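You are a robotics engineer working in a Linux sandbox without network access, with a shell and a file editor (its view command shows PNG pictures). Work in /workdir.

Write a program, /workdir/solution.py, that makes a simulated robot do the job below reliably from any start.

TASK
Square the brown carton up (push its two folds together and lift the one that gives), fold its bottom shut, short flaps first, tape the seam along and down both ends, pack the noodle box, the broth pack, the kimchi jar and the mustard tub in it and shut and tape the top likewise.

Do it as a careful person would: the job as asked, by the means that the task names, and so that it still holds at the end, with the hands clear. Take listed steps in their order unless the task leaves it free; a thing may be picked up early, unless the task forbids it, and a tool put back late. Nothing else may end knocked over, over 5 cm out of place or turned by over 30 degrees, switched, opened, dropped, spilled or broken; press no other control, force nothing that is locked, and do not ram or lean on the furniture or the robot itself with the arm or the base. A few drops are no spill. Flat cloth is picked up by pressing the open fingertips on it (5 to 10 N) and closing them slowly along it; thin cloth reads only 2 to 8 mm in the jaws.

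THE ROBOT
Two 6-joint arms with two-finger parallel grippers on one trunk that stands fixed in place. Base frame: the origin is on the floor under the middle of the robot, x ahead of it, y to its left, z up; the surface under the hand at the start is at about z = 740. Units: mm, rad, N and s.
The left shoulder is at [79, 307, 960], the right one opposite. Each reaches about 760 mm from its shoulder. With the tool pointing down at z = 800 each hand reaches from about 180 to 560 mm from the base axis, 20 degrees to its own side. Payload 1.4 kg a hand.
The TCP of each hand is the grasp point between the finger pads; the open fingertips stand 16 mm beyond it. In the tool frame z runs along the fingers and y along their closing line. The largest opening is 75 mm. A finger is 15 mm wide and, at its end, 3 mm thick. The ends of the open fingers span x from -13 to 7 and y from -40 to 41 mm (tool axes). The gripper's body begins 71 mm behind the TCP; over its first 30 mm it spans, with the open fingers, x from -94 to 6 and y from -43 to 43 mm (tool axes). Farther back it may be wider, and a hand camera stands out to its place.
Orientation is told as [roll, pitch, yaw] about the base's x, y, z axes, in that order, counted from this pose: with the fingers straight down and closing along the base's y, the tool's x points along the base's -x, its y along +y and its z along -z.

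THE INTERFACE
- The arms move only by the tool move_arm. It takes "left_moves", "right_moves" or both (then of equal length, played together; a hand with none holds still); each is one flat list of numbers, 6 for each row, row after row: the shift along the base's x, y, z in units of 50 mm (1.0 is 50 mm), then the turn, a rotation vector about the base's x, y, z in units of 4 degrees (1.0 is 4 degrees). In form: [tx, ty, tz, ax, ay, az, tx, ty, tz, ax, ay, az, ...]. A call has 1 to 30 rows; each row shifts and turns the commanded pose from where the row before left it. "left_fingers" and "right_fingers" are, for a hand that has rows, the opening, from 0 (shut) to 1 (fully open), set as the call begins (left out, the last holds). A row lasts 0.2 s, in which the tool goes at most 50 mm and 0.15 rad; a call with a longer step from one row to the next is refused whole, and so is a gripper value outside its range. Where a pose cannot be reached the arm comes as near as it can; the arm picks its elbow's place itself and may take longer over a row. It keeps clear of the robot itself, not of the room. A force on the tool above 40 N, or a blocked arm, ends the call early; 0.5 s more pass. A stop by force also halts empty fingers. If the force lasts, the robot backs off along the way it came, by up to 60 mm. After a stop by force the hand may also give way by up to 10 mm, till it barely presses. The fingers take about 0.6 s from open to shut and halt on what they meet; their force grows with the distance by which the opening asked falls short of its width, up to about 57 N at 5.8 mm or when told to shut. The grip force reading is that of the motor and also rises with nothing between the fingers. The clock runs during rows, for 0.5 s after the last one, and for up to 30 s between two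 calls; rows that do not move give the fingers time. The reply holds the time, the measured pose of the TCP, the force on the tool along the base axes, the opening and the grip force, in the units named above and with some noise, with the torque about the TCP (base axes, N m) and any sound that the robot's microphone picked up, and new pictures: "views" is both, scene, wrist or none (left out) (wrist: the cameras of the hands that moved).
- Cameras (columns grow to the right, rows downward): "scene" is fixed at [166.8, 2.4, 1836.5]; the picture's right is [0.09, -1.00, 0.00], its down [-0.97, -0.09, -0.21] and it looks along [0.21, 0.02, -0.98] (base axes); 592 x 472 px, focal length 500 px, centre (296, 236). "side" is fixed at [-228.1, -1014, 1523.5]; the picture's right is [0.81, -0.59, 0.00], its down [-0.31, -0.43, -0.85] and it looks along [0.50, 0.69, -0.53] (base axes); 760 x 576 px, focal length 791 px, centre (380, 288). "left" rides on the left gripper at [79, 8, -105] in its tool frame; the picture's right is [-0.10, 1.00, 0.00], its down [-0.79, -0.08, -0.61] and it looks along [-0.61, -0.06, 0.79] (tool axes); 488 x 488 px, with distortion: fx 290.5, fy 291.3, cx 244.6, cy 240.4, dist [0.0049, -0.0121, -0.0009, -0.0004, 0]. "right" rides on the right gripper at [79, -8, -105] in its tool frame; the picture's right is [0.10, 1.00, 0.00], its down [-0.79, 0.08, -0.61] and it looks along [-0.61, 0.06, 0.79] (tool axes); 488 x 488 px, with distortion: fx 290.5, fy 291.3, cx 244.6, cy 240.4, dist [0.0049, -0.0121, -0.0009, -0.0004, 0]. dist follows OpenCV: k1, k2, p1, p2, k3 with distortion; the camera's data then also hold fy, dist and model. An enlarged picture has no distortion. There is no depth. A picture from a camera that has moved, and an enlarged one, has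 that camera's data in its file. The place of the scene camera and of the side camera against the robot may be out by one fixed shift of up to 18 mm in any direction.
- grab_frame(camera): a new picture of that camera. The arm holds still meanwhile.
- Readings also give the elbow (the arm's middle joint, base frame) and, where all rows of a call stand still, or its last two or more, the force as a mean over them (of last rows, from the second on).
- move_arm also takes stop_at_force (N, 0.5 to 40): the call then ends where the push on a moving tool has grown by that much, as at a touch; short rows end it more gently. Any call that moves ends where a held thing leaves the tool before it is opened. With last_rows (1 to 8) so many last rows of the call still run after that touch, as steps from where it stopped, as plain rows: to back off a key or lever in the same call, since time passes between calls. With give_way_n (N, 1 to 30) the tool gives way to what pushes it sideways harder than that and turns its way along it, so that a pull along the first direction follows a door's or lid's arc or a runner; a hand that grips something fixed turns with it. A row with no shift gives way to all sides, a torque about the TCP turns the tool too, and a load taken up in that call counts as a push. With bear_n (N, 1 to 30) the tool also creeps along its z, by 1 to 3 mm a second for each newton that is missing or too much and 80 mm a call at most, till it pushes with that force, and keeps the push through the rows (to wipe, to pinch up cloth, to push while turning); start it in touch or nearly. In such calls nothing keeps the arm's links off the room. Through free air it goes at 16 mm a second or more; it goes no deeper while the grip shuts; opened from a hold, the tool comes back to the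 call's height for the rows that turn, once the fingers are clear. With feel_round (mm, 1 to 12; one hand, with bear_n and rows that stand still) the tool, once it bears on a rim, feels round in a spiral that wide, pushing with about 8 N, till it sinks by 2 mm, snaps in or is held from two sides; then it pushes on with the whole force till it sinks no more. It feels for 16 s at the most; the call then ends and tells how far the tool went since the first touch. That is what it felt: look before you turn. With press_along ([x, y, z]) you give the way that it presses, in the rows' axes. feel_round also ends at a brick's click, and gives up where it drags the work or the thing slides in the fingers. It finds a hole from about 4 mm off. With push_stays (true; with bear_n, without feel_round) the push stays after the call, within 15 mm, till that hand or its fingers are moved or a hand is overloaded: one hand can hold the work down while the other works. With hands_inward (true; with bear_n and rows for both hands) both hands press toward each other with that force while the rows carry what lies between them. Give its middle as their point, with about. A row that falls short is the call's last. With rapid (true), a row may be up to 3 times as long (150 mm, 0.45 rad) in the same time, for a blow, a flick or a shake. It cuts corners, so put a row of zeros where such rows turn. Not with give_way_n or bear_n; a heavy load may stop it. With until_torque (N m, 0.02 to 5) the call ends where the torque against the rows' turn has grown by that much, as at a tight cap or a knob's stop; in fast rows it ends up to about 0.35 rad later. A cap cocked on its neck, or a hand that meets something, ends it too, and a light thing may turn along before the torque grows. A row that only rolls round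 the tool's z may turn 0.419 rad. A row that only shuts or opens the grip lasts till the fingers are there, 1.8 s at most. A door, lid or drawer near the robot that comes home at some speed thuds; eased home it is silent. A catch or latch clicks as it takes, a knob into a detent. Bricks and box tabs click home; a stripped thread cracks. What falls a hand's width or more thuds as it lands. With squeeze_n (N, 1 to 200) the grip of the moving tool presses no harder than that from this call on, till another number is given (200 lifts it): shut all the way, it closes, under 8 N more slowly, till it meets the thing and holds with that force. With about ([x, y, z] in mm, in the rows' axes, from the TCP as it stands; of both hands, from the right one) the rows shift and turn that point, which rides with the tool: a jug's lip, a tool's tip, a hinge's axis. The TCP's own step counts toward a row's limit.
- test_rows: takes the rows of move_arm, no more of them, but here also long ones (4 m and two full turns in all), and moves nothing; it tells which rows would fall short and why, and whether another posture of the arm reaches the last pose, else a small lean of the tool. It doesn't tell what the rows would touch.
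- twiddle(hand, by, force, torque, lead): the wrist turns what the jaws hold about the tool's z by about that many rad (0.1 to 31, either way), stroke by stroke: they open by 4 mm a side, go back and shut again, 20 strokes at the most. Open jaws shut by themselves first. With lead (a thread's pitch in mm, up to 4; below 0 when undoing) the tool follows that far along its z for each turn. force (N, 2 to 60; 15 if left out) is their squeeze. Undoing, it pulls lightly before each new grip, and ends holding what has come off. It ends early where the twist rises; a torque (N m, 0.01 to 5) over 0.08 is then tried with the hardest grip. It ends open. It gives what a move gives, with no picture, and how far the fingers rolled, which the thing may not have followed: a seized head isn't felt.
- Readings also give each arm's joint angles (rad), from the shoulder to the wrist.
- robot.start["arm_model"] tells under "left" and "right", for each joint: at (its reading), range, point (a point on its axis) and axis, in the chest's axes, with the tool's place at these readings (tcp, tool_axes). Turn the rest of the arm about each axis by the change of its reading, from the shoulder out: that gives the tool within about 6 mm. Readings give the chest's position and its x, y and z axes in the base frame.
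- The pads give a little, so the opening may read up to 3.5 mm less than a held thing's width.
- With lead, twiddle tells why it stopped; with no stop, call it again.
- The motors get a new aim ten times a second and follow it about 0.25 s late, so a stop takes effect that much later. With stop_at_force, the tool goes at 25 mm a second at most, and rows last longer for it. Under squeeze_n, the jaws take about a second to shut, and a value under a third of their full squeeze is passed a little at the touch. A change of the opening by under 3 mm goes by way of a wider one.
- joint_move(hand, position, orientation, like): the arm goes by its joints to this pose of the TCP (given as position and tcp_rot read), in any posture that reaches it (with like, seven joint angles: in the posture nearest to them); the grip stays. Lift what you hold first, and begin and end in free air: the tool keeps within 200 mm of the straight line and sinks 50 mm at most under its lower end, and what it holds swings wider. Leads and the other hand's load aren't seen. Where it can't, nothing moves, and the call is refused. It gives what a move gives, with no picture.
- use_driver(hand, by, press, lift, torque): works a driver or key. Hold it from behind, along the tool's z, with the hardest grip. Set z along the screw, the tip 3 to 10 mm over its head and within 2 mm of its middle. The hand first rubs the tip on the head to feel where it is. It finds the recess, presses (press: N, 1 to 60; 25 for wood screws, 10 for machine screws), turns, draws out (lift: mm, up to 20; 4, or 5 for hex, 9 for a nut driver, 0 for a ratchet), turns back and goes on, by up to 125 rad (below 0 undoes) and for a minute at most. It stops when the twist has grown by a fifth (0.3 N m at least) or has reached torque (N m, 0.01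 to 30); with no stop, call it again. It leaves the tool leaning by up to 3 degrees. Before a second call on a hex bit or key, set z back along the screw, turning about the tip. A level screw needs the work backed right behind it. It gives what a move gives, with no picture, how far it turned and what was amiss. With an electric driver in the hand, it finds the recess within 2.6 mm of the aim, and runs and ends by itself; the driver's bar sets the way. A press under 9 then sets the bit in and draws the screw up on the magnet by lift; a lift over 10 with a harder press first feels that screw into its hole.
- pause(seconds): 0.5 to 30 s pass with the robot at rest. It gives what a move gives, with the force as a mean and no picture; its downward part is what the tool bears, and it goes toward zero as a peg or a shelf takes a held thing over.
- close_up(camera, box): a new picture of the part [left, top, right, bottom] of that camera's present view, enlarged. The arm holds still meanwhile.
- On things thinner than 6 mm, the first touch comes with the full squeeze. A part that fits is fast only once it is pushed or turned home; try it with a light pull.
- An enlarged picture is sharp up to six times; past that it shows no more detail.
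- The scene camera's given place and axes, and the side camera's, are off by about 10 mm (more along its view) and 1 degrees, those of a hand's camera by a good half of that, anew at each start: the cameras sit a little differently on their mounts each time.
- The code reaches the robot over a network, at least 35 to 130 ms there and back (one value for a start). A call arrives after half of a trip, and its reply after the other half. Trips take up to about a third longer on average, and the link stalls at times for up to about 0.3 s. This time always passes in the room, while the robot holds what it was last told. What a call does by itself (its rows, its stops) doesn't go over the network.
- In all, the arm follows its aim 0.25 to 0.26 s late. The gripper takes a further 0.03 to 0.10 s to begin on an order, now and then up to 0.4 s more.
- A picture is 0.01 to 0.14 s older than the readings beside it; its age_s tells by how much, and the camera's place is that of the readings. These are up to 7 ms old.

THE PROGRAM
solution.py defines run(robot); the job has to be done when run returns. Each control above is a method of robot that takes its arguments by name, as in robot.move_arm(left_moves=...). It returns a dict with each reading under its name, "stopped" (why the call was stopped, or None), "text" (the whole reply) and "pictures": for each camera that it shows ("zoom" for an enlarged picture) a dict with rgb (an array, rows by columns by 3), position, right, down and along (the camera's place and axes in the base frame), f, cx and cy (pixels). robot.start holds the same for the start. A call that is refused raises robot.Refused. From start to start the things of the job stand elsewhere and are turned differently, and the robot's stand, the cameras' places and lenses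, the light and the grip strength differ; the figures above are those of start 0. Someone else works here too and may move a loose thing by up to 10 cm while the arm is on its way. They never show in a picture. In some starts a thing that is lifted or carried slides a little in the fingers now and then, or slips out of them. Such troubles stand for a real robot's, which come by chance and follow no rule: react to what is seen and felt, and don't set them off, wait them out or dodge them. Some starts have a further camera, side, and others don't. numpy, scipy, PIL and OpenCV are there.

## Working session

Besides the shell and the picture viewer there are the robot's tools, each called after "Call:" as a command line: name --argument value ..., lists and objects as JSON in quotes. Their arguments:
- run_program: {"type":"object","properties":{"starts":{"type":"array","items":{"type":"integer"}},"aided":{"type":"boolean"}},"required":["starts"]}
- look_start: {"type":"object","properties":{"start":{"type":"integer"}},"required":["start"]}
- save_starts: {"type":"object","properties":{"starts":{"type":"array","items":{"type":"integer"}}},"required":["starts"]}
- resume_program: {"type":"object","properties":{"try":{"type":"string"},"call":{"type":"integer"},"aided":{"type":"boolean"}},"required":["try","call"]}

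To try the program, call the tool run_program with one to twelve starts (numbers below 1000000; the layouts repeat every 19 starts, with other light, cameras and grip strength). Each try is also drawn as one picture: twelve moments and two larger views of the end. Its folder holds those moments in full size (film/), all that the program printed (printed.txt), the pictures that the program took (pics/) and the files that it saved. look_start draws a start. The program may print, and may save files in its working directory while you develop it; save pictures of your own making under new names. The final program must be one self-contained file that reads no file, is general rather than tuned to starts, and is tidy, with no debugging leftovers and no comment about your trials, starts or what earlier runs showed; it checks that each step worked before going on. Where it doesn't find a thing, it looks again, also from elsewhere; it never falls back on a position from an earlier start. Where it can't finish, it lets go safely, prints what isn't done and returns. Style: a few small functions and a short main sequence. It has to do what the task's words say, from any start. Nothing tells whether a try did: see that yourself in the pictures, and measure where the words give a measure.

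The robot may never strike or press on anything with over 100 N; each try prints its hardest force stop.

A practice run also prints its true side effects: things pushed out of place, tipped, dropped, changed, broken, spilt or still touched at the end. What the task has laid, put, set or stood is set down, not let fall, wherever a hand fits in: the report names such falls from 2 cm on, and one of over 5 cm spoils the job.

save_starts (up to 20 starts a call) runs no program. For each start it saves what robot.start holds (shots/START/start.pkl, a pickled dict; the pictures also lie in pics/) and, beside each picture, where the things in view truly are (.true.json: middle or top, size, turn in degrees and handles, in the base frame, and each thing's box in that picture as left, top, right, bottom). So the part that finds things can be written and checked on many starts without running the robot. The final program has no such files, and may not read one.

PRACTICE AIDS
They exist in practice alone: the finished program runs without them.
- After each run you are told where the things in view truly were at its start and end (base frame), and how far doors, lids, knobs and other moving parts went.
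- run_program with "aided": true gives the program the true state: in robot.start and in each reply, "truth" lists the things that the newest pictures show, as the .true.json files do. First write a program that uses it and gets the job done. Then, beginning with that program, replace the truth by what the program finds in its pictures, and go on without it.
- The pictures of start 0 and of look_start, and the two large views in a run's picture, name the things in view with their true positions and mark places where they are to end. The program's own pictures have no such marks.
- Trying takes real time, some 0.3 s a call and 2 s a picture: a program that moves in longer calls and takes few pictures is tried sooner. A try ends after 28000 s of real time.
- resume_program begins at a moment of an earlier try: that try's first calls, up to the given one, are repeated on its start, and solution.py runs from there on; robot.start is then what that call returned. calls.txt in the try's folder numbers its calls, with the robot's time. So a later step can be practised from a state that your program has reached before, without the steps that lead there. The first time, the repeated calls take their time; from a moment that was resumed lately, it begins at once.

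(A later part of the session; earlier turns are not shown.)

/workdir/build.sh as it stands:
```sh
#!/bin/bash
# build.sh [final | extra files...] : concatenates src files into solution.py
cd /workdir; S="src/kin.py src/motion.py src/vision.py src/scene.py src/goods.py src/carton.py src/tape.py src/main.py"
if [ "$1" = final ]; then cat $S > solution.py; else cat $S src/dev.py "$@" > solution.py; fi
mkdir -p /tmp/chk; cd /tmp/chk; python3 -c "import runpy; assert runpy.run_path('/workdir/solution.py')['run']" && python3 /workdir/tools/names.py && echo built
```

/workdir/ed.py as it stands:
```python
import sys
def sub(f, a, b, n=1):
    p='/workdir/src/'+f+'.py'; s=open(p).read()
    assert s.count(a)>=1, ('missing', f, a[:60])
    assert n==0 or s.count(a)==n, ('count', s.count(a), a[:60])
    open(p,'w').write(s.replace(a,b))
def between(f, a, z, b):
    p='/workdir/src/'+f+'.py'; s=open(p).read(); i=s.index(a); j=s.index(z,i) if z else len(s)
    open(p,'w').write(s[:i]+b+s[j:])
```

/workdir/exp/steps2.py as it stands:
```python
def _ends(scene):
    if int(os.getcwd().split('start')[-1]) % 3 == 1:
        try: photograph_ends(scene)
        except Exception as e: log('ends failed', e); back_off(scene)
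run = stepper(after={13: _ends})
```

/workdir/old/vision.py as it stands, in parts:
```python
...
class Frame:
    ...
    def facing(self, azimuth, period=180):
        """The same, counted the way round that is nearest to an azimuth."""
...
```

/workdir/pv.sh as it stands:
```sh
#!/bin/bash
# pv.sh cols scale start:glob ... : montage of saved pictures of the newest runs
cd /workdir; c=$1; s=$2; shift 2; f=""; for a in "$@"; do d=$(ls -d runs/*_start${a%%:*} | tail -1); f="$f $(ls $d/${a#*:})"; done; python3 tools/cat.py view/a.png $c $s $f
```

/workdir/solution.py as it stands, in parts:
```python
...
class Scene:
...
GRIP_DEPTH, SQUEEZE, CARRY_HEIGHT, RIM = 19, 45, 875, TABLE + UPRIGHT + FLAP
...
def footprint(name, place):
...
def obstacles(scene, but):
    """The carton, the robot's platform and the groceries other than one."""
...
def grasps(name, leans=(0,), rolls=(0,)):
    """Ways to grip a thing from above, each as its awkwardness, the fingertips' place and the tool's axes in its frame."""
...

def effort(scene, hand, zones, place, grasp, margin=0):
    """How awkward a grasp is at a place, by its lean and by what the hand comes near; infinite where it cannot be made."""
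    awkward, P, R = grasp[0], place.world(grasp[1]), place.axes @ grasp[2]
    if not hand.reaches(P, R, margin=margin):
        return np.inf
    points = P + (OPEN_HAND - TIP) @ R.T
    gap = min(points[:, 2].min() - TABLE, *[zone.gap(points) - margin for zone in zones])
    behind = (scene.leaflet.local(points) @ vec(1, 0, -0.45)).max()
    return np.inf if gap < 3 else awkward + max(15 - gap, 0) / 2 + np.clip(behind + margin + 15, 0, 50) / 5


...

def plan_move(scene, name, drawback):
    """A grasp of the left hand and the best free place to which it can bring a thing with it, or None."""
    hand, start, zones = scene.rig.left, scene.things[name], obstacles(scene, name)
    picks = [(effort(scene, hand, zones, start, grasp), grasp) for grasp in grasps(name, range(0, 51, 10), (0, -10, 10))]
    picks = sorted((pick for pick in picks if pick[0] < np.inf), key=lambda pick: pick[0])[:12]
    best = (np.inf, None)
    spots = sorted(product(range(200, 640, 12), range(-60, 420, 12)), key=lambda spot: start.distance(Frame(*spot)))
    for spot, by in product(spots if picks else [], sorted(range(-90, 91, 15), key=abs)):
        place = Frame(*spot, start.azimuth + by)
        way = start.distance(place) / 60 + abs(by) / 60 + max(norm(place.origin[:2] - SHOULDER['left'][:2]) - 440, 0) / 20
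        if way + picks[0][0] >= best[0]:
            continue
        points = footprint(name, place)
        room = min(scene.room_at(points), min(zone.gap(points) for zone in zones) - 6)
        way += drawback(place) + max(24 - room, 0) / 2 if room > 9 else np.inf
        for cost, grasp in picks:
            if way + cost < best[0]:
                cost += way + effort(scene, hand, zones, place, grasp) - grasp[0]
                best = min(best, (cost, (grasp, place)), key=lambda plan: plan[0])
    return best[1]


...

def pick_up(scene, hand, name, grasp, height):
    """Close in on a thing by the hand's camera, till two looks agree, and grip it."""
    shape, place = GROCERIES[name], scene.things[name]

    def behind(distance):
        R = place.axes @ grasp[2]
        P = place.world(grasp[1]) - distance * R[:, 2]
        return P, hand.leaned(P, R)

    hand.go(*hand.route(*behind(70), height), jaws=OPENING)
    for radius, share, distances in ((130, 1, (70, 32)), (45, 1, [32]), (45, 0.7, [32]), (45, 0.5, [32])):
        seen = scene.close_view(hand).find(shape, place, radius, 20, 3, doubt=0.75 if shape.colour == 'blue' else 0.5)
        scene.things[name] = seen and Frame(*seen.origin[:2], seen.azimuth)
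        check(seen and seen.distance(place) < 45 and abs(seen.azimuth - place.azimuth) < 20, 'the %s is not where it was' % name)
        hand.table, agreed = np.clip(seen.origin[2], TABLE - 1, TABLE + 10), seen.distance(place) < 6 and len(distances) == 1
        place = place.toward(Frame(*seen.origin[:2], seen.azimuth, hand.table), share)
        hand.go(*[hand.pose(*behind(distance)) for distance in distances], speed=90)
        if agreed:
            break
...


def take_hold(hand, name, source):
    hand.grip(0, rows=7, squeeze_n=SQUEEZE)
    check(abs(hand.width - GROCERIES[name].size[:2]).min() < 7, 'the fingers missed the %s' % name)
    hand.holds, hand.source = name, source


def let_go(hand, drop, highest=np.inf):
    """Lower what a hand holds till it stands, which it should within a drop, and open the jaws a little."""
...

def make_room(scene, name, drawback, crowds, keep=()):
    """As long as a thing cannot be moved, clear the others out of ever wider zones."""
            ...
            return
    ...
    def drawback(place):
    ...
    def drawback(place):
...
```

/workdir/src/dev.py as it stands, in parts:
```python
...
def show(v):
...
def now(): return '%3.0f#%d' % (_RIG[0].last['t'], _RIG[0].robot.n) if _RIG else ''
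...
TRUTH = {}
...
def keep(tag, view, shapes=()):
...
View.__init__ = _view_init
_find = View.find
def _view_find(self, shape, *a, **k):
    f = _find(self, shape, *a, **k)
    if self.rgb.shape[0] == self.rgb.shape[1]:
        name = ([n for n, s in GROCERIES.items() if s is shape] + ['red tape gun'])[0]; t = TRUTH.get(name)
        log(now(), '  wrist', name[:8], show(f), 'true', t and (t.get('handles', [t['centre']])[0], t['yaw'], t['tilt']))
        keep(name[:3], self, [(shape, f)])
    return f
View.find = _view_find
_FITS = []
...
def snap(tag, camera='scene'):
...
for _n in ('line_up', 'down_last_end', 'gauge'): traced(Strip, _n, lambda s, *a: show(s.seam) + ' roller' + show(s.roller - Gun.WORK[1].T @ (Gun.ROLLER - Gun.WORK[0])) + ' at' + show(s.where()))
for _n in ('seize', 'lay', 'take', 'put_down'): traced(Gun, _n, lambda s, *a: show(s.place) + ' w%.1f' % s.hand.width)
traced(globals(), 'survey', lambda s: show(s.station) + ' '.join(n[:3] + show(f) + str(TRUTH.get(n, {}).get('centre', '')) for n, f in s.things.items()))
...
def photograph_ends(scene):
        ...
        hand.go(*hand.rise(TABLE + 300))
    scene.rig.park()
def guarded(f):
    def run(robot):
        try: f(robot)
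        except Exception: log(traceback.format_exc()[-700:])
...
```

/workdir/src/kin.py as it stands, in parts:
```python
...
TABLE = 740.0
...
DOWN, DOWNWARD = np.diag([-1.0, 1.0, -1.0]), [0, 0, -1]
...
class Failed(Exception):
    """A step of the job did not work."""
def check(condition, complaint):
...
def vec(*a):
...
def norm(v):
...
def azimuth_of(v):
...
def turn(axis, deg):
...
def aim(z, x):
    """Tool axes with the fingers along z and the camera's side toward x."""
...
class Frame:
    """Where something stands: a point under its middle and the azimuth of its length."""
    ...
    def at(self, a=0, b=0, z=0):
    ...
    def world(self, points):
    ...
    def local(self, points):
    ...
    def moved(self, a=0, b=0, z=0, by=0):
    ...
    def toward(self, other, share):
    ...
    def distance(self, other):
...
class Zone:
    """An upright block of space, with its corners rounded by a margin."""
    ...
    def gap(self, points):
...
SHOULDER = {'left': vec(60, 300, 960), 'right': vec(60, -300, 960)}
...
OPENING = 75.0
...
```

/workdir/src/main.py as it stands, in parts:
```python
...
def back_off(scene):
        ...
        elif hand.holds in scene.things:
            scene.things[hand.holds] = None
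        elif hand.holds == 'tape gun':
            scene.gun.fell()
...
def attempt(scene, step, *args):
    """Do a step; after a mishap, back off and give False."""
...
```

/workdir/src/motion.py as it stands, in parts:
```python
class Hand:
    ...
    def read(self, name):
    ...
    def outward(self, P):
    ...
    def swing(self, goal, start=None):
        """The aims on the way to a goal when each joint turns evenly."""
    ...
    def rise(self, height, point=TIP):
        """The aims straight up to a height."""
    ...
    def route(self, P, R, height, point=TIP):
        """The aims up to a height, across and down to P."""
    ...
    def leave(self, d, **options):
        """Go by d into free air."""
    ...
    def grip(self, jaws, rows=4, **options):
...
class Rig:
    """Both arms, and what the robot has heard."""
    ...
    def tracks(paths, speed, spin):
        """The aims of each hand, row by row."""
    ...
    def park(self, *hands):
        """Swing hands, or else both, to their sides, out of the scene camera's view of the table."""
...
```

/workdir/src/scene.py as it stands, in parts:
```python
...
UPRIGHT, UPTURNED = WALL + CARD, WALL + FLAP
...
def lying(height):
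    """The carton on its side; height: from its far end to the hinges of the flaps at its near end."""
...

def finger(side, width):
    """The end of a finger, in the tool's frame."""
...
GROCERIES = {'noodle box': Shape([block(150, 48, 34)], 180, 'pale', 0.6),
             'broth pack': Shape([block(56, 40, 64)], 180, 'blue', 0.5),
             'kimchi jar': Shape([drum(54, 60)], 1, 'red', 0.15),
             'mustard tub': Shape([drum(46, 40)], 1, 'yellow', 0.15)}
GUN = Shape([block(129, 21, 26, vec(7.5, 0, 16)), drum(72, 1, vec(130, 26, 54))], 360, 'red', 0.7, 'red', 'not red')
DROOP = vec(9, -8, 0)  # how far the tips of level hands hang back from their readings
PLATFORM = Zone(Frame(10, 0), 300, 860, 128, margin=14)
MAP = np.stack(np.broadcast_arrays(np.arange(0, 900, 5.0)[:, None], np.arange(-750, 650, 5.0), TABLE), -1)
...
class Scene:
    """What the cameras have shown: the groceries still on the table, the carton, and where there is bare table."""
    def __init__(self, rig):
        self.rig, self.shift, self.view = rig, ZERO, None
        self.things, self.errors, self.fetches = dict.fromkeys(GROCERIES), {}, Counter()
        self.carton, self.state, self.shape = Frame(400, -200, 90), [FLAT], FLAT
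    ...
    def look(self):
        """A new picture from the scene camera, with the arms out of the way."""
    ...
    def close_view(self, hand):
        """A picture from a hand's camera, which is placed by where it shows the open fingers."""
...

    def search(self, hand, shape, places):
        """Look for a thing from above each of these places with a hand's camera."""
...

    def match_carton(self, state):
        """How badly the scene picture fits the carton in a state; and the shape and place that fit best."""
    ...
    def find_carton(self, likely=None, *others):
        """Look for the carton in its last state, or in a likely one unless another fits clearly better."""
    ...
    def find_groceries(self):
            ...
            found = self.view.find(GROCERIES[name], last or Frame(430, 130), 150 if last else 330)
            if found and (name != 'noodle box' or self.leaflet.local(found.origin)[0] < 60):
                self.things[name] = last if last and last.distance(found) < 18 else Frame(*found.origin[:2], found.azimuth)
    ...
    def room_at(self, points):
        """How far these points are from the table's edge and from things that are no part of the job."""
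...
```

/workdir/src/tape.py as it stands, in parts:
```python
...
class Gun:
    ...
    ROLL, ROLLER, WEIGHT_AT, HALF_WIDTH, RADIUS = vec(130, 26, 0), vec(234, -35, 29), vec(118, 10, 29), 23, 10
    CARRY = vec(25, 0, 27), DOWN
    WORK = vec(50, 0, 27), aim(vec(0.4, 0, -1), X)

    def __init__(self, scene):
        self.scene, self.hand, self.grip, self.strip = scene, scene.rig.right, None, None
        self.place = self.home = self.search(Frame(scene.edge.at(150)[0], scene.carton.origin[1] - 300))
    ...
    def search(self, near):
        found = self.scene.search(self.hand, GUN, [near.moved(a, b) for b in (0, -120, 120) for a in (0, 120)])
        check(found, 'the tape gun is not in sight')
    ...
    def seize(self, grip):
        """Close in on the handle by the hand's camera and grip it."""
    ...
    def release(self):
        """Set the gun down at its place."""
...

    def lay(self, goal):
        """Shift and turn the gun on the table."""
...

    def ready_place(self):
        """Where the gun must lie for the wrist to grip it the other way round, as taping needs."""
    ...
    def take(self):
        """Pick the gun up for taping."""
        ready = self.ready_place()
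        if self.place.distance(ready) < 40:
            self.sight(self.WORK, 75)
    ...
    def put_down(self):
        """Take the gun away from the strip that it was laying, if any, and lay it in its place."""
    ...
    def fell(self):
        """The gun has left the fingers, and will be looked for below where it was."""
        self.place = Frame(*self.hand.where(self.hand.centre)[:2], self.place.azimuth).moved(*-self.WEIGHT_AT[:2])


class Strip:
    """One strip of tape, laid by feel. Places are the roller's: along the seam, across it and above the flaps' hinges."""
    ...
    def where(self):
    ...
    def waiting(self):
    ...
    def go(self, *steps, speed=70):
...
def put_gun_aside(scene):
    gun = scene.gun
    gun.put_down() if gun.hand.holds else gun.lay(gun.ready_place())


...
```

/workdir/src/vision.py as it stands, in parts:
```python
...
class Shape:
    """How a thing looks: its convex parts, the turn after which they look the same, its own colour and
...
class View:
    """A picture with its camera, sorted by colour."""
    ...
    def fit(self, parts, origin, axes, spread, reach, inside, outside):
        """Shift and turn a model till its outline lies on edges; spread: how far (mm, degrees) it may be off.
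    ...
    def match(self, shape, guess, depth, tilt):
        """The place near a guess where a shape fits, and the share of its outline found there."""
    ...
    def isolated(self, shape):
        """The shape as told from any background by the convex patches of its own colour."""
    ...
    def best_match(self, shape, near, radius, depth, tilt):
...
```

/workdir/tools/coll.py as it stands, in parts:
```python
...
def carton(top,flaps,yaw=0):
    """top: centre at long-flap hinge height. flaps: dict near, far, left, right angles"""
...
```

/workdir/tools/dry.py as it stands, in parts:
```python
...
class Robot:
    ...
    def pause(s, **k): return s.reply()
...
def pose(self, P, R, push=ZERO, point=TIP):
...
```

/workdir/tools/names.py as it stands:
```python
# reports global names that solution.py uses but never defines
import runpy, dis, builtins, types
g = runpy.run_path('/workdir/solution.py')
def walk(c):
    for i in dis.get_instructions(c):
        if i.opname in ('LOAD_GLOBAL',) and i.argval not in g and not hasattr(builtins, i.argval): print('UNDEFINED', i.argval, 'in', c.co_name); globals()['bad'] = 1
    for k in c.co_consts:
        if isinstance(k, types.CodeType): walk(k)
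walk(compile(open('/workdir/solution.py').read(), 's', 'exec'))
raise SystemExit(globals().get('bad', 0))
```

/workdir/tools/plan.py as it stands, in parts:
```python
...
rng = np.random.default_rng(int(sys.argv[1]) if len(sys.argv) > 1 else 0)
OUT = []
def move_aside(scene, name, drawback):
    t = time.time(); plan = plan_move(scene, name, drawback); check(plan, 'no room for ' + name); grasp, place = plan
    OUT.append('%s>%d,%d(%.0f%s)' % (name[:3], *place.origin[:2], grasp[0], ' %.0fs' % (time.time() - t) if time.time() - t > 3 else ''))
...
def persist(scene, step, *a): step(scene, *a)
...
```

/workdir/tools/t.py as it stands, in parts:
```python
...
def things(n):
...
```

```bash
cd /workdir; ./pv.sh 3 0.55 55:*end* 61:*end* 70:*end*; (timeout 400 python3 tools/plan.py 1 1 16 18 > /tmp/p1.txt & timeout 400 python3 tools/plan.py 1 17 2 4 > /tmp/p2.txt; wait); grep -v "^{" /tmp/p1.txt /tmp/p2.txt
```

```text
(806, 1209, 3)
/tmp/p1.txt:1 077_start58 F(400,-166,740|90.0) mus>476,180(0) kim>452,264(0 5s) bro>236,120(0) drag | noo>404,24(0) ; bro>248,108(0) ; kim>332,144(0 4s) ; mus>344,132(0 4s) ;
/tmp/p1.txt:16 077_start54 F(393,-175,740|90.0) mus>332,120(0 7s) bro>248,108(0) kim>500,120(0 12s) drag | noo>296,24(0 4s) ; ; kim>452,48(0 5s) ; ;
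/tmp/p1.txt:18 077_start56 F(400,-170,740|90.0) kim>392,240(0 8s) drag | noo>320,96(0) ; FAILED no room for broth pack
/tmp/p2.txt:2 077_start59 F(400,-170,740|90.0) noo>488,156(0) bro>260,96(0 3s) kim>380,84(0 11s) drag | noo>284,0(0 4s) ; ; ; mus>440,72(3 14s) ;
/tmp/p2.txt:4 077_start61 F(400,-170,740|90.0) mus>308,120(0) noo>464,108(0) drag | noo>392,48(0 4s) ; bro>428,72(9 3s) bro>404,72(0) ; kim>428,72(0 6s) ; ;
/tmp/p2.txt:17 077_start55 F(388,-178,740|90.0) noo>500,228(0 6s) kim>344,204(0 7s) drag | noo>272,48(0 3s) ; ; kim>308,84(0) ; mus>416,84(0 4s) ;
```

View /workdir/view/a.png

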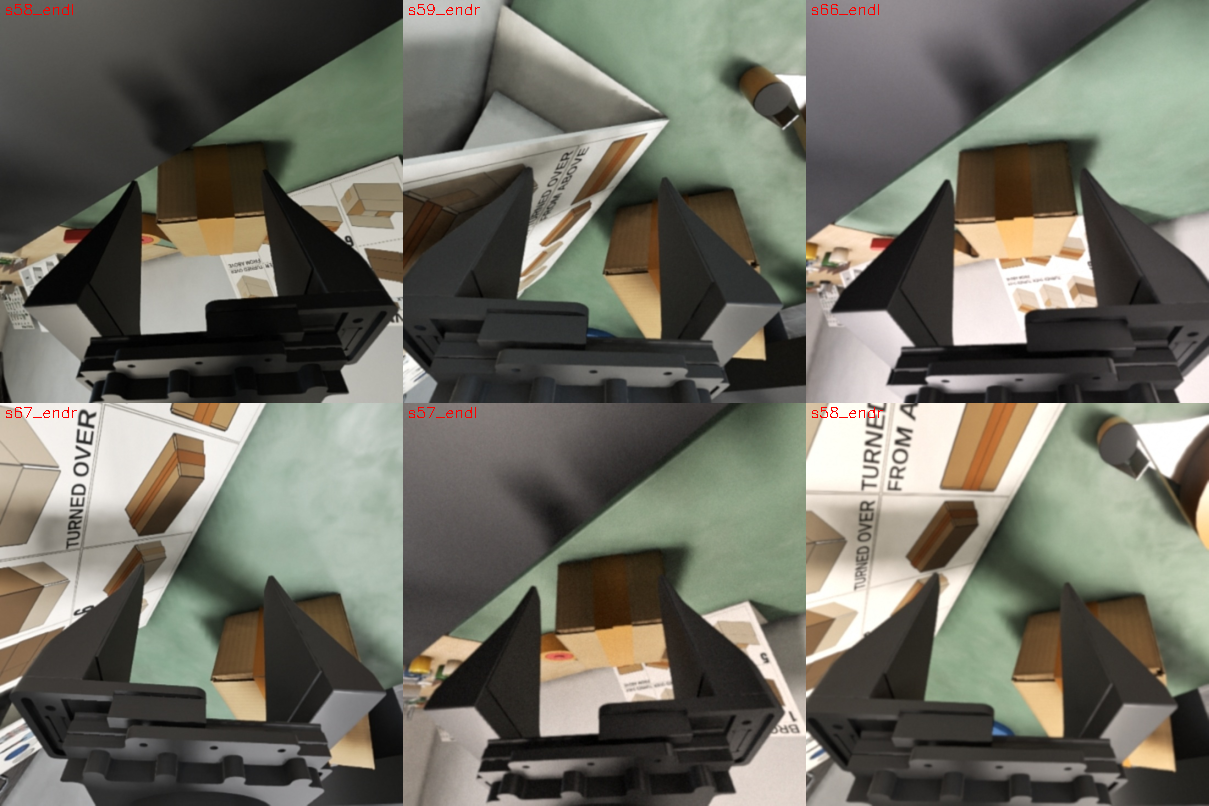

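```bash
cd /workdir; python3 - <<'E'
exec(open('/workdir/ed.py').read())
sub('scene',"PLATFORM = Zone(Frame(10, 0), 300, 860, 128, margin=14)","PLATFORM = Zone(Frame(10, 0), 300, 860, 124, margin=4)")
sub('goods',"""        room = min(scene.room_at(points), min(zone.gap(points) for zone in zones) - 6)
""","""        room = min(scene.room_at(points), min(zone.gap(points) for zone in zones) - 6, PLATFORM.gap(points) - 45)
""")
E
./build.sh exp/steps2.py; (timeout 500 python3 tools/plan.py 1 1 16 18 > /tmp/p1.txt & timeout 500 python3 tools/plan.py 1 17 2 15 > /tmp/p2.txt; wait); cat /tmp/p1.txt /tmp/p2.txt | cut -c1-220
```

```text
built
{'noo': 'F(325,206,740|17.3)', 'bro': 'F(276,82,740|-1.7)', 'kim': 'F(361,99,740|0.4)', 'mus': 'F(498,130,740|0.4)'} F(370,-146,740|108.2) F(588,-171,740|-1.9) F(185,-157,740|-1.9)
1 077_start58 F(400,-166,740|90.0) mus>476,180(0) kim>452,264(0 6s) bro>260,120(0) drag | noo>404,24(0 4s) ; ; kim>332,144(0 4s) ; mus>344,132(0 4s) ;
{'noo': 'F(420,186,740|86.7)', 'bro': 'F(366,6,740|40.4)', 'kim': 'F(214,5,740|0.1)', 'mus': 'F(516,41,740|-0.1)'} F(309,-256,740|94.5) F(548,-281,740|1.9) F(149,-295,740|1.9)
16 077_start54 F(393,-175,740|90.0) mus>332,120(0 6s) bro>260,120(0) kim>500,120(0 11s) drag | noo>308,24(0) ; ; kim>332,36(0 4s) ; ;
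{'noo': 'F(270,153,740|15.2)', 'bro': 'F(202,44,740|-66.3)', 'kim': 'F(418,86,740|-0.3)', 'mus': 'F(443,173,740|-0.0)'} F(319,-200,740|121.5) F(564,-225,740|9.0) F(117,-296,740|9.0)
18 077_start56 F(400,-170,740|90.0) kim>392,240(0 5s) drag | noo>320,96(0) ; ; kim>332,144(0) ; mus>428,72(0) ;
{'noo': 'F(438,50,740|-0.1)', 'bro': 'F(266,-32,740|-38.7)', 'kim': 'F(449,-47,740|-0.4)', 'mus': 'F(578,60,740|-0.1)'} F(387,-307,740|95.2) F(568,-332,740|-5.7) F(171,-292,740|-5.7)
2 077_start59 F(400,-170,740|90.0) noo>488,156(0) bro>272,84(0 3s) kim>380,84(0 11s) drag | noo>416,12(0 4s) noo>308,12(5 4s) ; ; ; mus>440,72(3 11s) ;
{'noo': 'F(260,143,740|-49.2)', 'bro': 'F(518,206,740|-63.1)', 'kim': 'F(435,133,740|0.4)', 'mus': 'F(416,266,740|-0.3)'} F(351,-143,740|91.0) F(550,-168,740|0.0) F(165,-168,740|0.0)
15 077_start53 F(400,-163,740|90.0) noo>320,216(0) kim>488,300(0 4s) drag | noo>404,36(0) ; bro>380,48(3) ; kim>380,72(0 5s) ; mus>380,120(0 3s) ;
{'noo': 'F(335,96,740|82.2)', 'bro': 'F(252,162,740|66.5)', 'kim': 'F(448,92,740|0.3)', 'mus': 'F(420,230,740|-0.1)'} F(280,-216,740|106.2) F(548,-241,740|5.7) F(134,-282,740|5.7)
17 077_start55 F(388,-178,740|90.0) noo>500,228(0 3s) kim>428,156(0 21s) drag | noo>284,36(0 3s) ; ; kim>308,84(0) ; mus>416,84(0 3s) ;
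```

```bash
cd /workdir; python3 - <<'E'
import glob,re
for f in sorted(glob.glob('runs/0[67][0-9]_start*/moves.txt')):
    run=f.split('/')[1]
    if run<'067': continue
    log=open(f.replace('moves','log')).read().split('\n')
    if any('resumed' in l for l in log[:3]): continue
    for l in open(f):
        if 'left the tool' in l:
            t=int(l.split('#')[0]); m=re.search(r'(\w+) (\w) tip(\[.*?\])',l)
            nxt=[x for x in log if re.match(r'\s*\d+#',x) and int(x.split('#')[0])>=t]
            prev=[x for x in log if re.match(r'\s*\d+#',x) and int(x.split('#')[0])<t and re.search('pick_up|seize|take_again',x)]
            what=re.search(r'(noodle|broth|kimchi|mustard|seize)',prev[-1])[1] if prev else '?'
            w=[re.search(r'true \((.*)\)',x) for x in nxt if 'wrist '+{'seize':'red'}.get(what,what)[:3] in x][:1]
            print(run,t,what,m.groups() if m else l[:60],w[0][1] if w and w[0] else '-', 'DONE' if 'DONE' in log else '')
E
```

```text
069_start29 74 kimchi ('move_aside', 'l', '[456  77 870]') [408.0, -31.0, 770.0], -112.0, 0 
069_start29 345 seize ('take', 'r', '[ 448 -553  883]') [410.0, -594.0, 769.0], 46.0, 0 
069_start29 690 broth ('move_aside', 'l', '[554  35 873]') - 
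070_start21 450 seize ('_traced_play', 'r', '[ 442 -567  959]') [587.0, -669.0, 769.0], 97.0, 0 
070_start21 450 seize ('put_down', 'r', '[ 442 -567  959]') [587.0, -669.0, 769.0], 97.0, 0 
070_start32 408 seize ('release', 'r', '[ 464 -501  791]') [446.0, -550.0, 769.0], 56.0, 0 
070_start38 815 seize ('bear', 'r', '[ 528 -247 1084]') - 
071_start21 1180 seize ('_traced_play', 'r', '[ 431 -536 1013]') - 
071_start21 1180 seize ('put_down', 'r', '[ 431 -536 1013]') - 
071_start28 967 seize ('tape', 'l', '[ 378 -123  863]') [378.0, -578.0, 769.0], 41.0, 0 
071_start32 40 broth ('move_aside', 'l', '[461 159 870]') [420.0, 87.0, 772.0], 168.0, 0 
071_start35 114 broth ('move_aside', 'l', '[490 130 867]') [423.0, 52.0, 772.0], 56.0, 0 
071_start35 382 seize ('take', 'r', '[ 333 -545  913]') [315.0, -579.0, 769.0], 41.0, 0 
071_start35 1241 seize ('put_down', 'r', '[ 361 -514  982]') - 
071_start39 1043 broth ('pack', 'r', '[350 157 948]') [359.0, 154.0, 772.0], 30.0, 0 DONE
071_start39 1393 mustard ('pack', 'r', '[ 412 -117  970]') [464.0, -18.0, 760.0], 160.0, 0 DONE
071_start39 1481 mustard ('pack', 'r', '[397  32 862]') [406.0, 28.0, 760.0], 155.0, 0 DONE
071_start39 1647 seize ('take', 'r', '[ 470 -489  914]') [447.0, -548.0, 769.0], 56.0, 0 DONE
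071_start43 1274 mustard ('move_aside', 'l', '[438  84 815]') - 
073_start45 758 mustard ('move_aside', 'l', '[464  96 848]') [518.0, 141.0, 760.0], 23.0, 0 DONE
073_start45 1124 seize ('tape', 'r', '[ 464 -577  915]') [458.0, -647.0, 769.0], 58.0, 0 DONE
073_start51 738 kimchi ('fetch', 'r', '[422 -85 996]') [398.0, -27.0, 770.0], -27.0, 0 
077_start53 81 kimchi ('move_aside', 'l', '[298 130 868]') [369.0, 83.0, 770.0], 69.0, 0 DONE
077_start59 743 kimchi ('fetch', 'r', '[349  67 923]') [350.0, 48.0, 770.0], 169.0, 0 DONE
077_start61 317 seize ('take', 'r', '[ 436 -576  897]') [395.0, -627.0, 769.0], 41.0, 0 DONE
077_start61 583 noodle ('move_aside', 'l', '[446  92 838]') [466.0, 108.0, 757.0], 164.0, 0 DONE
```

```bash
cd /workdir; ls runs/071_start21/film | tail -4; for r in 070_start38 071_start21 071_start35 069_start29 071_start43 073_start51; do ls runs/$r/*fail*.jpg | tail -1; done; python3 tools/cat.py view/a.png 3 0.55 $(for r in 070_start38 071_start21 071_start35 069_start29 071_start43 073_start51; do ls runs/$r/*fail*.jpg | tail -1; done)
```

```text
08_736s.png
09_884s.png
10_1099s.png
11_1180s.png
runs/070_start38/s43_fail.jpg
runs/071_start21/s64_fail.jpg
runs/071_start35/s73_fail.jpg
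runs/069_start29/s42_fail.jpg
runs/071_start43/s86_fail.jpg
runs/073_start51/s54_fail.jpg
(778, 1464, 3)
```

View /workdir/view/a.png

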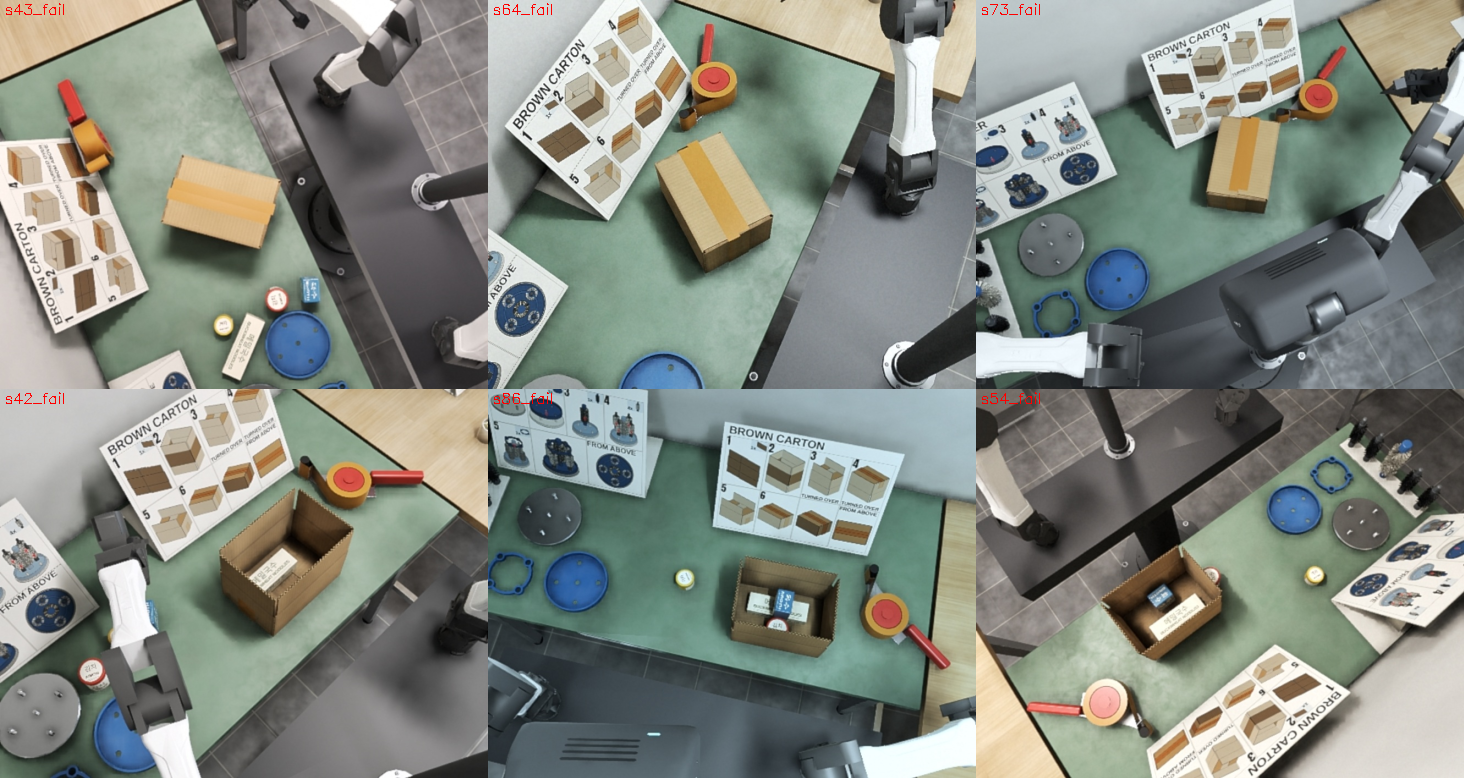

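```bash
cd /workdir; cat ed.py; python3 - <<'E'
exec(open('/workdir/ed.py').read())
# vision
between('vision',"    def find(self, shape, near","        return frame.facing(near.azimuth, shape.period) if support > 0.3 else None\n" if False else "        return frame.facing", '''    def rate(self, shape, near, radius, depth=1, tilt=0.01, doubt=0):
        """Where a shape fits best, and the share of its outline found; depth and tilt: how far the table may seem out of place.
        If that share is under doubt against the table, the shape is also looked for by its own colour."""
        matches = [self.best_match(shape, near, radius, depth, tilt)]
        if matches[0][1] < doubt:
            matches.append(self.best_match(self.isolated(shape), near, radius, depth, tilt))
        return max(matches, key=lambda m: m[1])

    def find(self, shape, near, *how, **options):
        """Where a shape stands, or None."""
        frame, support = self.rate(shape, near, *how, **options)
''')
E
tail -22 src/vision.py
```

```text
import sys
def sub(f, a, b, n=1):
    p='/workdir/src/'+f+'.py'; s=open(p).read()
    assert s.count(a)>=1, ('missing', f, a[:60])
    assert n==0 or s.count(a)==n, ('count', s.count(a), a[:60])
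    open(p,'w').write(s.replace(a,b))
def between(f, a, z, b):
    p='/workdir/src/'+f+'.py'; s=open(p).read(); i=s.index(a); j=s.index(z,i) if z else len(s)
    open(p,'w').write(s[:i]+b+s[j:])
            cv2.fillConvexPoly(own, cv2.convexHull(contour), 1)
        self.masks['patch'], self.masks['no patch'] = own, (1 - own) * self.masks['light']
        return Shape(shape.parts, shape.period, shape.colour, shape.share, 'patch', 'no patch')

    def best_match(self, shape, near, radius, depth, tilt):
        guesses = self.guesses(shape, near.origin, radius)
        guesses += [(guess.moved(by=near.azimuth - guess.azimuth), score) for guess, score in guesses[:1] if shape.period > 1]
        matches = [(*self.match(shape, guess, depth, tilt), score) for guess, score in guesses]
        return max(matches, key=lambda m: m[1] * m[2], default=(None, 0, 0))[:2]

    def rate(self, shape, near, radius, depth=1, tilt=0.01, doubt=0):
        """Where a shape fits best, and the share of its outline found; depth and tilt: how far the table may seem out of place.
        If that share is under doubt against the table, the shape is also looked for by its own colour."""
        matches = [self.best_match(shape, near, radius, depth, tilt)]
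        if matches[0][1] < doubt:
            matches.append(self.best_match(self.isolated(shape), near, radius, depth, tilt))
        return max(matches, key=lambda m: m[1])

    def find(self, shape, near, *how, **options):
        """Where a shape stands, or None."""
        frame, support = self.rate(shape, near, *how, **options)
        return frame.facing(near.azimuth, shape.period) if support > 0.3 else None
```

```bash
cd /workdir; python3 - <<'E'
exec(open('/workdir/ed.py').read())
sub('scene','''def finger(side, width):''','''def toppled(shape):
    """How a thing may look on its side, with its top ahead; and for each look the turn that tips it so."""
    turns = [turn(Y, 90) @ turn(Z, by) for by in ([0] if shape.period == 1 else [0, 90])]
    parts = [(shape.parts[0] - shape.size[2] / 2 * Z) @ tip.T for tip in turns]
    return {Shape([part - part[:, 2].min() * Z], 180, shape.colour, shape.share): tip for part, tip in zip(parts, turns)}


def finger(side, width):''')
sub('scene',"self.things, self.errors, self.fetches = dict.fromkeys(GROCERIES), {}, Counter()","self.things, self.fallen, self.errors, self.fetches = dict.fromkeys(GROCERIES), {}, {}, Counter()")
between('scene',"    def search(self, hand, shape, places):","    def match_carton",'''    def search(self, hand, shapes, places):
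        """Look for a thing with a hand's camera from above each of these places; gives the shape that fits and its place."""
        for place in places:
            out = hand.outward(place.origin)
            P = SHOULDER[hand.side] + out * min((place.origin - SHOULDER[hand.side]) @ out - 40, 380)
            hand.go(*hand.route(P, aim(place.origin - P, -out), P[2]), jaws=OPENING)
            view = self.close_view(hand)
            fits = [(*view.rate(shape, place, 200, 25, 3, doubt=0.5), shape) for shape in shapes]
            found, support, shape = max(fits, key=lambda fit: fit[1] + 0.08 * (fit[2] is shapes[0]))
            if support > 0.35:
                return shape, Frame(*found.origin[:2], found.azimuth).facing(place.azimuth, shape.period)
        return None, None

''')
sub('scene',"""            if found and (name != 'noodle box' or self.leaflet.local(found.origin)[0] < 60):""",
"""            if found and name not in self.fallen and (name != 'noodle box' or self.leaflet.local(found.origin)[0] < 60):""")

sub('goods','''def effort(scene''','''def tipping_grasps(name, look, tip):
    """Pairs of grasps: of a thing on its side, and of the same thing once a quarter turn of the hand has stood it up."""
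    pairs = []
    for end, lean, roll in product((0, 180), (45, 38, 52), (0, 180)):
        R, awkward = turn(Y, lean) @ turn(Z, roll) @ DOWN, abs(lean - 45) / 10
        ways = (look.size[2], turn(Z, end) @ R), (GROCERIES[name].size[2], tip.T @ R)
        pairs.append([(awkward, height / 2 * Z + 5 * Q[:, 2], Q) for height, Q in ways])
    return pairs


def effort(scene''')
between('goods',"def plan_move(","def pick_up(",'''def room_for(scene, name, zones, place):
    """How much bare table a thing would have round it at a place."""
    points = footprint(name, place)
    return min(scene.room_at(points), min(zone.gap(points) for zone in zones) - 6, PLATFORM.gap(points) - 45)


def plan_move(scene, name, drawback, pairs=None):
    """The best free place to which the left hand can bring a thing, and its grasp before and after; or None."""
    hand, start, zones = scene.rig.left, scene.things[name], obstacles(scene, name)
    pairs = pairs or [(grasp, grasp) for grasp in grasps(name, range(0, 51, 10), (0, -10, 10))]
    picks = [(effort(scene, hand, zones, start, first), first, last) for first, last in pairs]
    picks = sorted((pick for pick in picks if pick[0] < np.inf), key=lambda pick: pick[0])[:12]
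    best = (np.inf, None)
    spots = sorted(product(range(200, 640, 12), range(-60, 420, 12)), key=lambda spot: start.distance(Frame(*spot)))
    for spot, by in product(spots if picks else [], sorted(range(-90, 91, 15), key=abs)):
        place = Frame(*spot, start.azimuth + by)
        way = start.distance(place) / 60 + abs(by) / 60 + max(norm(place.origin[:2] - SHOULDER['left'][:2]) - 440, 0) / 20
        if way + picks[0][0] >= best[0]:
            continue
        room = room_for(scene, name, zones, place)
        way += drawback(place) + max(24 - room, 0) / 2 if room > 9 else np.inf
        for cost, first, last in picks:
            if way + cost < best[0]:
                cost += way + effort(scene, hand, zones, place, last) - last[0]
                best = min(best, (cost, (place, first, last)), key=lambda plan: plan[0])
    return best[1]


def locate(scene, name):
    """Where a thing stands. The left hand goes looking for one that is hidden or has fallen, and stands it up if it lies."""
    if scene.things[name] is None:
        usual, places = GROCERIES[name], [Frame(x, scene.carton.origin[1] + y) for y in (260, 430) for x in (380, 560, 260)]
        looks = toppled(usual) if name in scene.fallen and usual.size[0] < OPENING else {}
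        shape, scene.things[name] = scene.search(scene.rig.left, [usual, *looks], [scene.fallen.get(name, places[0]), *places])
        check(shape, 'the %s is not in sight' % name)
        if shape in looks:
            scene.fallen[name] = scene.things[name]
            move_aside(scene, name, lambda place: 0, shape, tipping_grasps(name, shape, looks[shape]))
        scene.fallen.pop(name, None)
        scene.rig.park()
    return scene.things[name]


''')
sub('goods','''def pick_up(scene, hand, name, grasp, height):''','''def pick_up(scene, hand, name, grasp, height, look=None):''')
sub('goods',"shape, place = GROCERIES[name], scene.things[name]\n","shape, place = look or GROCERIES[name], scene.things[name]\n")
sub('goods','''    hand.grip(0, rows=7, squeeze_n=SQUEEZE)
    check(abs(hand.width - GROCERIES[name].size[:2]).min() < 7, 'the fingers missed the %s' % name)
    hand.holds, hand.source = name, source
''','''    hand.holds, hand.source = name, source
    hand.grip(0, rows=7, squeeze_n=SQUEEZE)
    check(abs(hand.width - GROCERIES[name].size[:2]).min() < 7, 'the fingers missed the %s' % name)
''')
between('goods',"def move_aside(","def make_room(",'''def move_aside(scene, name, drawback, look=None, pairs=None):
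    """Bring a thing elsewhere with the left hand: just above the table where the way is free, else over what stands on it."""
    hand, start, zones = scene.rig.left, locate(scene, name), obstacles(scene, name)
    plan = plan_move(scene, name, drawback, pairs)
    check(plan, 'there is no room to move the %s' % name)
    place, first, last = plan
    pick_up(scene, hand, name, first, CARRY_HEIGHT, look)
    way = [start.toward(place, k / 6) for k in range(7)]
    P, R = place.world(last[1]) + (hand.table - TABLE + 12) * Z, place.axes @ last[2]
    if first is last and all(room_for(scene, name, zones, at) > 9 and effort(scene, hand, zones, at, last) < 9 for at in way[1:-1]):
        aims = [hand.pose(at.world(last[1]) + (hand.table - TABLE + 22) * Z, at.axes @ last[2]) for at in way[1:]]
        hand.go(*hand.rise(P[2] + 10), *aims, hand.pose(P, R), speed=120)
    else:
        hand.go(*hand.route(P, R, P[2] + 70), speed=150)
    let_go(hand, 40)
    scene.things[name] = place
    hand.leave(-45 * R[:, 2], speed=100)
    hand.go(*hand.rise(CARRY_HEIGHT))
    scene.find_carton()


''')
sub('main','''            scene.things[hand.holds] = None
''','''            scene.fallen[hand.holds] = Frame(*hand.where()[:2])
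''')
sub('main','''    scene.rig.park()


def worked''','''    scene.things.update({name: None for name in scene.fallen if name in scene.things})
    scene.rig.park()


def worked''')

sub('tape','''    CARRY = vec(25, 0, 27), DOWN
''','''    CARRY = vec(25, 0, 27), DOWN
    REVERSED = vec(45, 0, 27), aim(-Z, X)
''')
sub('tape',"self.scene, self.hand, self.grip, self.strip = scene, scene.rig.right, None, None","self.scene, self.hand, self.grip, self.strip, self.lost = scene, scene.rig.right, None, None, False")
sub('tape',"found = self.scene.search(self.hand, GUN, [","_, found = self.scene.search(self.hand, [GUN], [")
between('tape',"    def lay(self, goal):","    def ready_place",'''    def lay(self, goal, grip=CARRY):
        """Shift the gun just above the table, and turn it about its roll, mostly toward the end of the way."""
        self.seize(grip)
        start, self.place = self.place, Frame(*goal.origin[:2], goal.azimuth, self.place.origin[2])
        first, last = start.moved(*self.ROLL), self.place.moved(*self.ROLL)
        way = [first.toward(last, t).moved(by=(last.azimuth - first.azimuth) * (t * t - t)) for t in np.linspace(0, 1, 8)]
        self.hand.go(*[self.lying(roll.moved(*-self.ROLL), grip, 14) for roll in way], speed=120)
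        self.release()

    def recover(self):
        """Find the gun if it has fallen, and bring it to the ready place with the grip that the wrist can reach."""
        if self.lost:
            ready = self.ready_place()
            self.place = self.search(self.place.moved(*self.WEIGHT_AT[:2] / 2)).facing(ready.azimuth + 30, 360)
            twist = self.place.azimuth - azimuth_of(self.place.origin - SHOULDER['right'])
            self.lay(ready, self.REVERSED if twist > 95 else self.CARRY)
            self.lost = False

''')
sub('tape','''        ready = self.ready_place()
        if self.place.distance(ready) < 40:''','''        self.recover()
        ready = self.ready_place()
        if self.place.distance(ready) < 40:''')
sub('tape','''self.place.azimuth).moved(*-self.WEIGHT_AT[:2])
''','''self.place.azimuth).moved(*-self.WEIGHT_AT[:2])
        self.lost = True
''')
sub('tape','''    gun.put_down() if gun.hand.holds else gun.lay(gun.ready_place())
''','''    gun.put_down() if gun.hand.holds else gun.recover()
''')
sub('tape','''    gun = scene.gun
    gun.lay(gun.home)''','''    gun = scene.gun
    gun.recover()
    gun.lay(gun.home)''')

s=open('/workdir/src/dev.py').read()
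s=s.replace('''_find = View.find
def _view_find(self, shape, *a, **k):
    f = _find(self, shape, *a, **k)
    if self.rgb.shape[0] == self.rgb.shape[1]:
        name = ([n for n, s in GROCERIES.items() if s is shape] + ['red tape gun'])[0]; t = TRUTH.get(name)
        log(now(), '  wrist', name[:8], show(f), 'true', t and (t.get('handles', [t['centre']])[0], t['yaw'], t['tilt']))
        keep(name[:3], self, [(shape, f)])
    return f
View.find = _view_find''','''_rate = View.rate
def _view_rate(self, shape, *a, **k):
    f, support = _rate(self, shape, *a, **k)
    if self.rgb.shape[0] == self.rgb.shape[1]:
        name = 'red tape gun' if shape.period == 360 else [n for n, s in GROCERIES.items() if s.colour == shape.colour][0]; t = TRUTH.get(name)
        usual = shape is GUN or shape in GROCERIES.values()
        log(now(), '  wrist', name[:8], show(f), '%.2f' % support, '' if usual else 'LYING' + show(shape.size), 'true', t and (t.get('handles', [t['centre']])[0], t['yaw'], t['tilt']))
        keep(name[:3], self, [(shape, f)])
    return f, support
View.rate = _view_rate''')
s=s.replace("for _n in ('seize', 'lay', 'take', 'put_down')","for _n in ('seize', 'lay', 'take', 'put_down')")
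open('/workdir/src/dev.py','w').write(s)
s=open('/workdir/tools/plan.py').read()
s=s.replace("grasp, place = plan","place, grasp, _ = plan")
open('/workdir/tools/plan.py','w').write(s)
E
cat > exp/drops.py <<'E'
def truly(name):
    t = TRUTH.get(name); return t and (t['centre'], t['yaw'], t['tilt'])
def drop_item(scene, name, rng):
    hand = scene.rig.left
    locate(scene, name)
    place, first, last = plan_move(scene, name, lambda p: 0 if min(z.gap(footprint(name, p)) for z in obstacles(scene, name)) > 45 else 5)
    pick_up(scene, hand, name, first, CARRY_HEIGHT)
    P, R = place.world(last[1]) + 70 * Z, place.axes @ last[2]
    hand.go(*hand.route(P, R, P[2]), speed=150)
    way = turn(Z, rng.uniform(-130, 130)) @ hand.outward(P)
    hand.go(hand.pose(P - 25 * Z, turn(np.cross(way, Z), 58) @ R), speed=100)
    hand.grip(OPENING, squeeze_n=200); scene.rig.pause(2)
    hand.grip(0)
    raise Failed('test drop')
def drop_gun(scene, rng):
    gun, hand = scene.gun, scene.rig.right
    gun.take()
    strip = Strip(gun, scene.station.moved(z=UPRIGHT, by=52))
    hand.go(*hand.swing(strip.waiting()), speed=150)
    back = Rig.tracks({hand: hand.swing(gun.lying(gun.place, gun.grip, 150))}, 220, 38)[hand]
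    share = rng.uniform(0.05, 0.9)
    hand.go(*back[1:2 + int(share * len(back))])
    log('DROP GUN at', '%.2f' % share, show(hand.where()))
    hand.grip(45); hand.weight = 0
    scene.rig.pause(2); hand.grip(0)
    raise Failed('test drop')
@guarded
def run(robot):
    n = int(os.getcwd().split('start')[-1]); rng = np.random.default_rng(n)
    scene = Scene(Rig(robot)); persist(scene, survey)
    try:
        for name in rng.permutation(['broth pack', 'kimchi jar', 'mustard tub']):
            name = str(name)
            attempt(scene, drop_item, name, rng); scene.find_carton(); log('DROPPED', name, truly(name))
            persist(scene, locate, name); scene.find_carton(); log('RESULT', name, truly(name))
    except Failed as e: log('ITEMS FAILED', e); snap('fail'); scene.things = {}
    try:
        for k in range(4):
            attempt(scene, drop_gun, rng); scene.look(); snap('gun'); log('DROPPED gun', truly('red tape gun'))
            persist(scene, put_gun_aside); log('RESULT gun', truly('red tape gun'))
    except Failed as e: log('GUN FAILED', e); snap('fail')
E
./build.sh exp/drops.py; grep -n "Gun\b.*search\|\.search(" src/*.py
```

```text
built
src/goods.py:114:        shape, scene.things[name] = scene.search(scene.rig.left, [usual, *looks], [scene.fallen.get(name, places[0]), *places])
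src/tape.py:15:        self.place = self.home = self.search(Frame(scene.edge.at(150)[0], scene.carton.origin[1] - 300))
src/tape.py:19:        _, found = self.scene.search(self.hand, [GUN], [near.moved(a, b) for b in (0, -120, 120) for a in (0, 120)])
src/tape.py:27:        seen = self.scene.close_view(hand).find(GUN, place, 130, 20, 3) or self.search(place)
src/tape.py:70:            self.place = self.search(self.place.moved(*self.WEIGHT_AT[:2] / 2)).facing(ready.azimuth + 30, 360)
```

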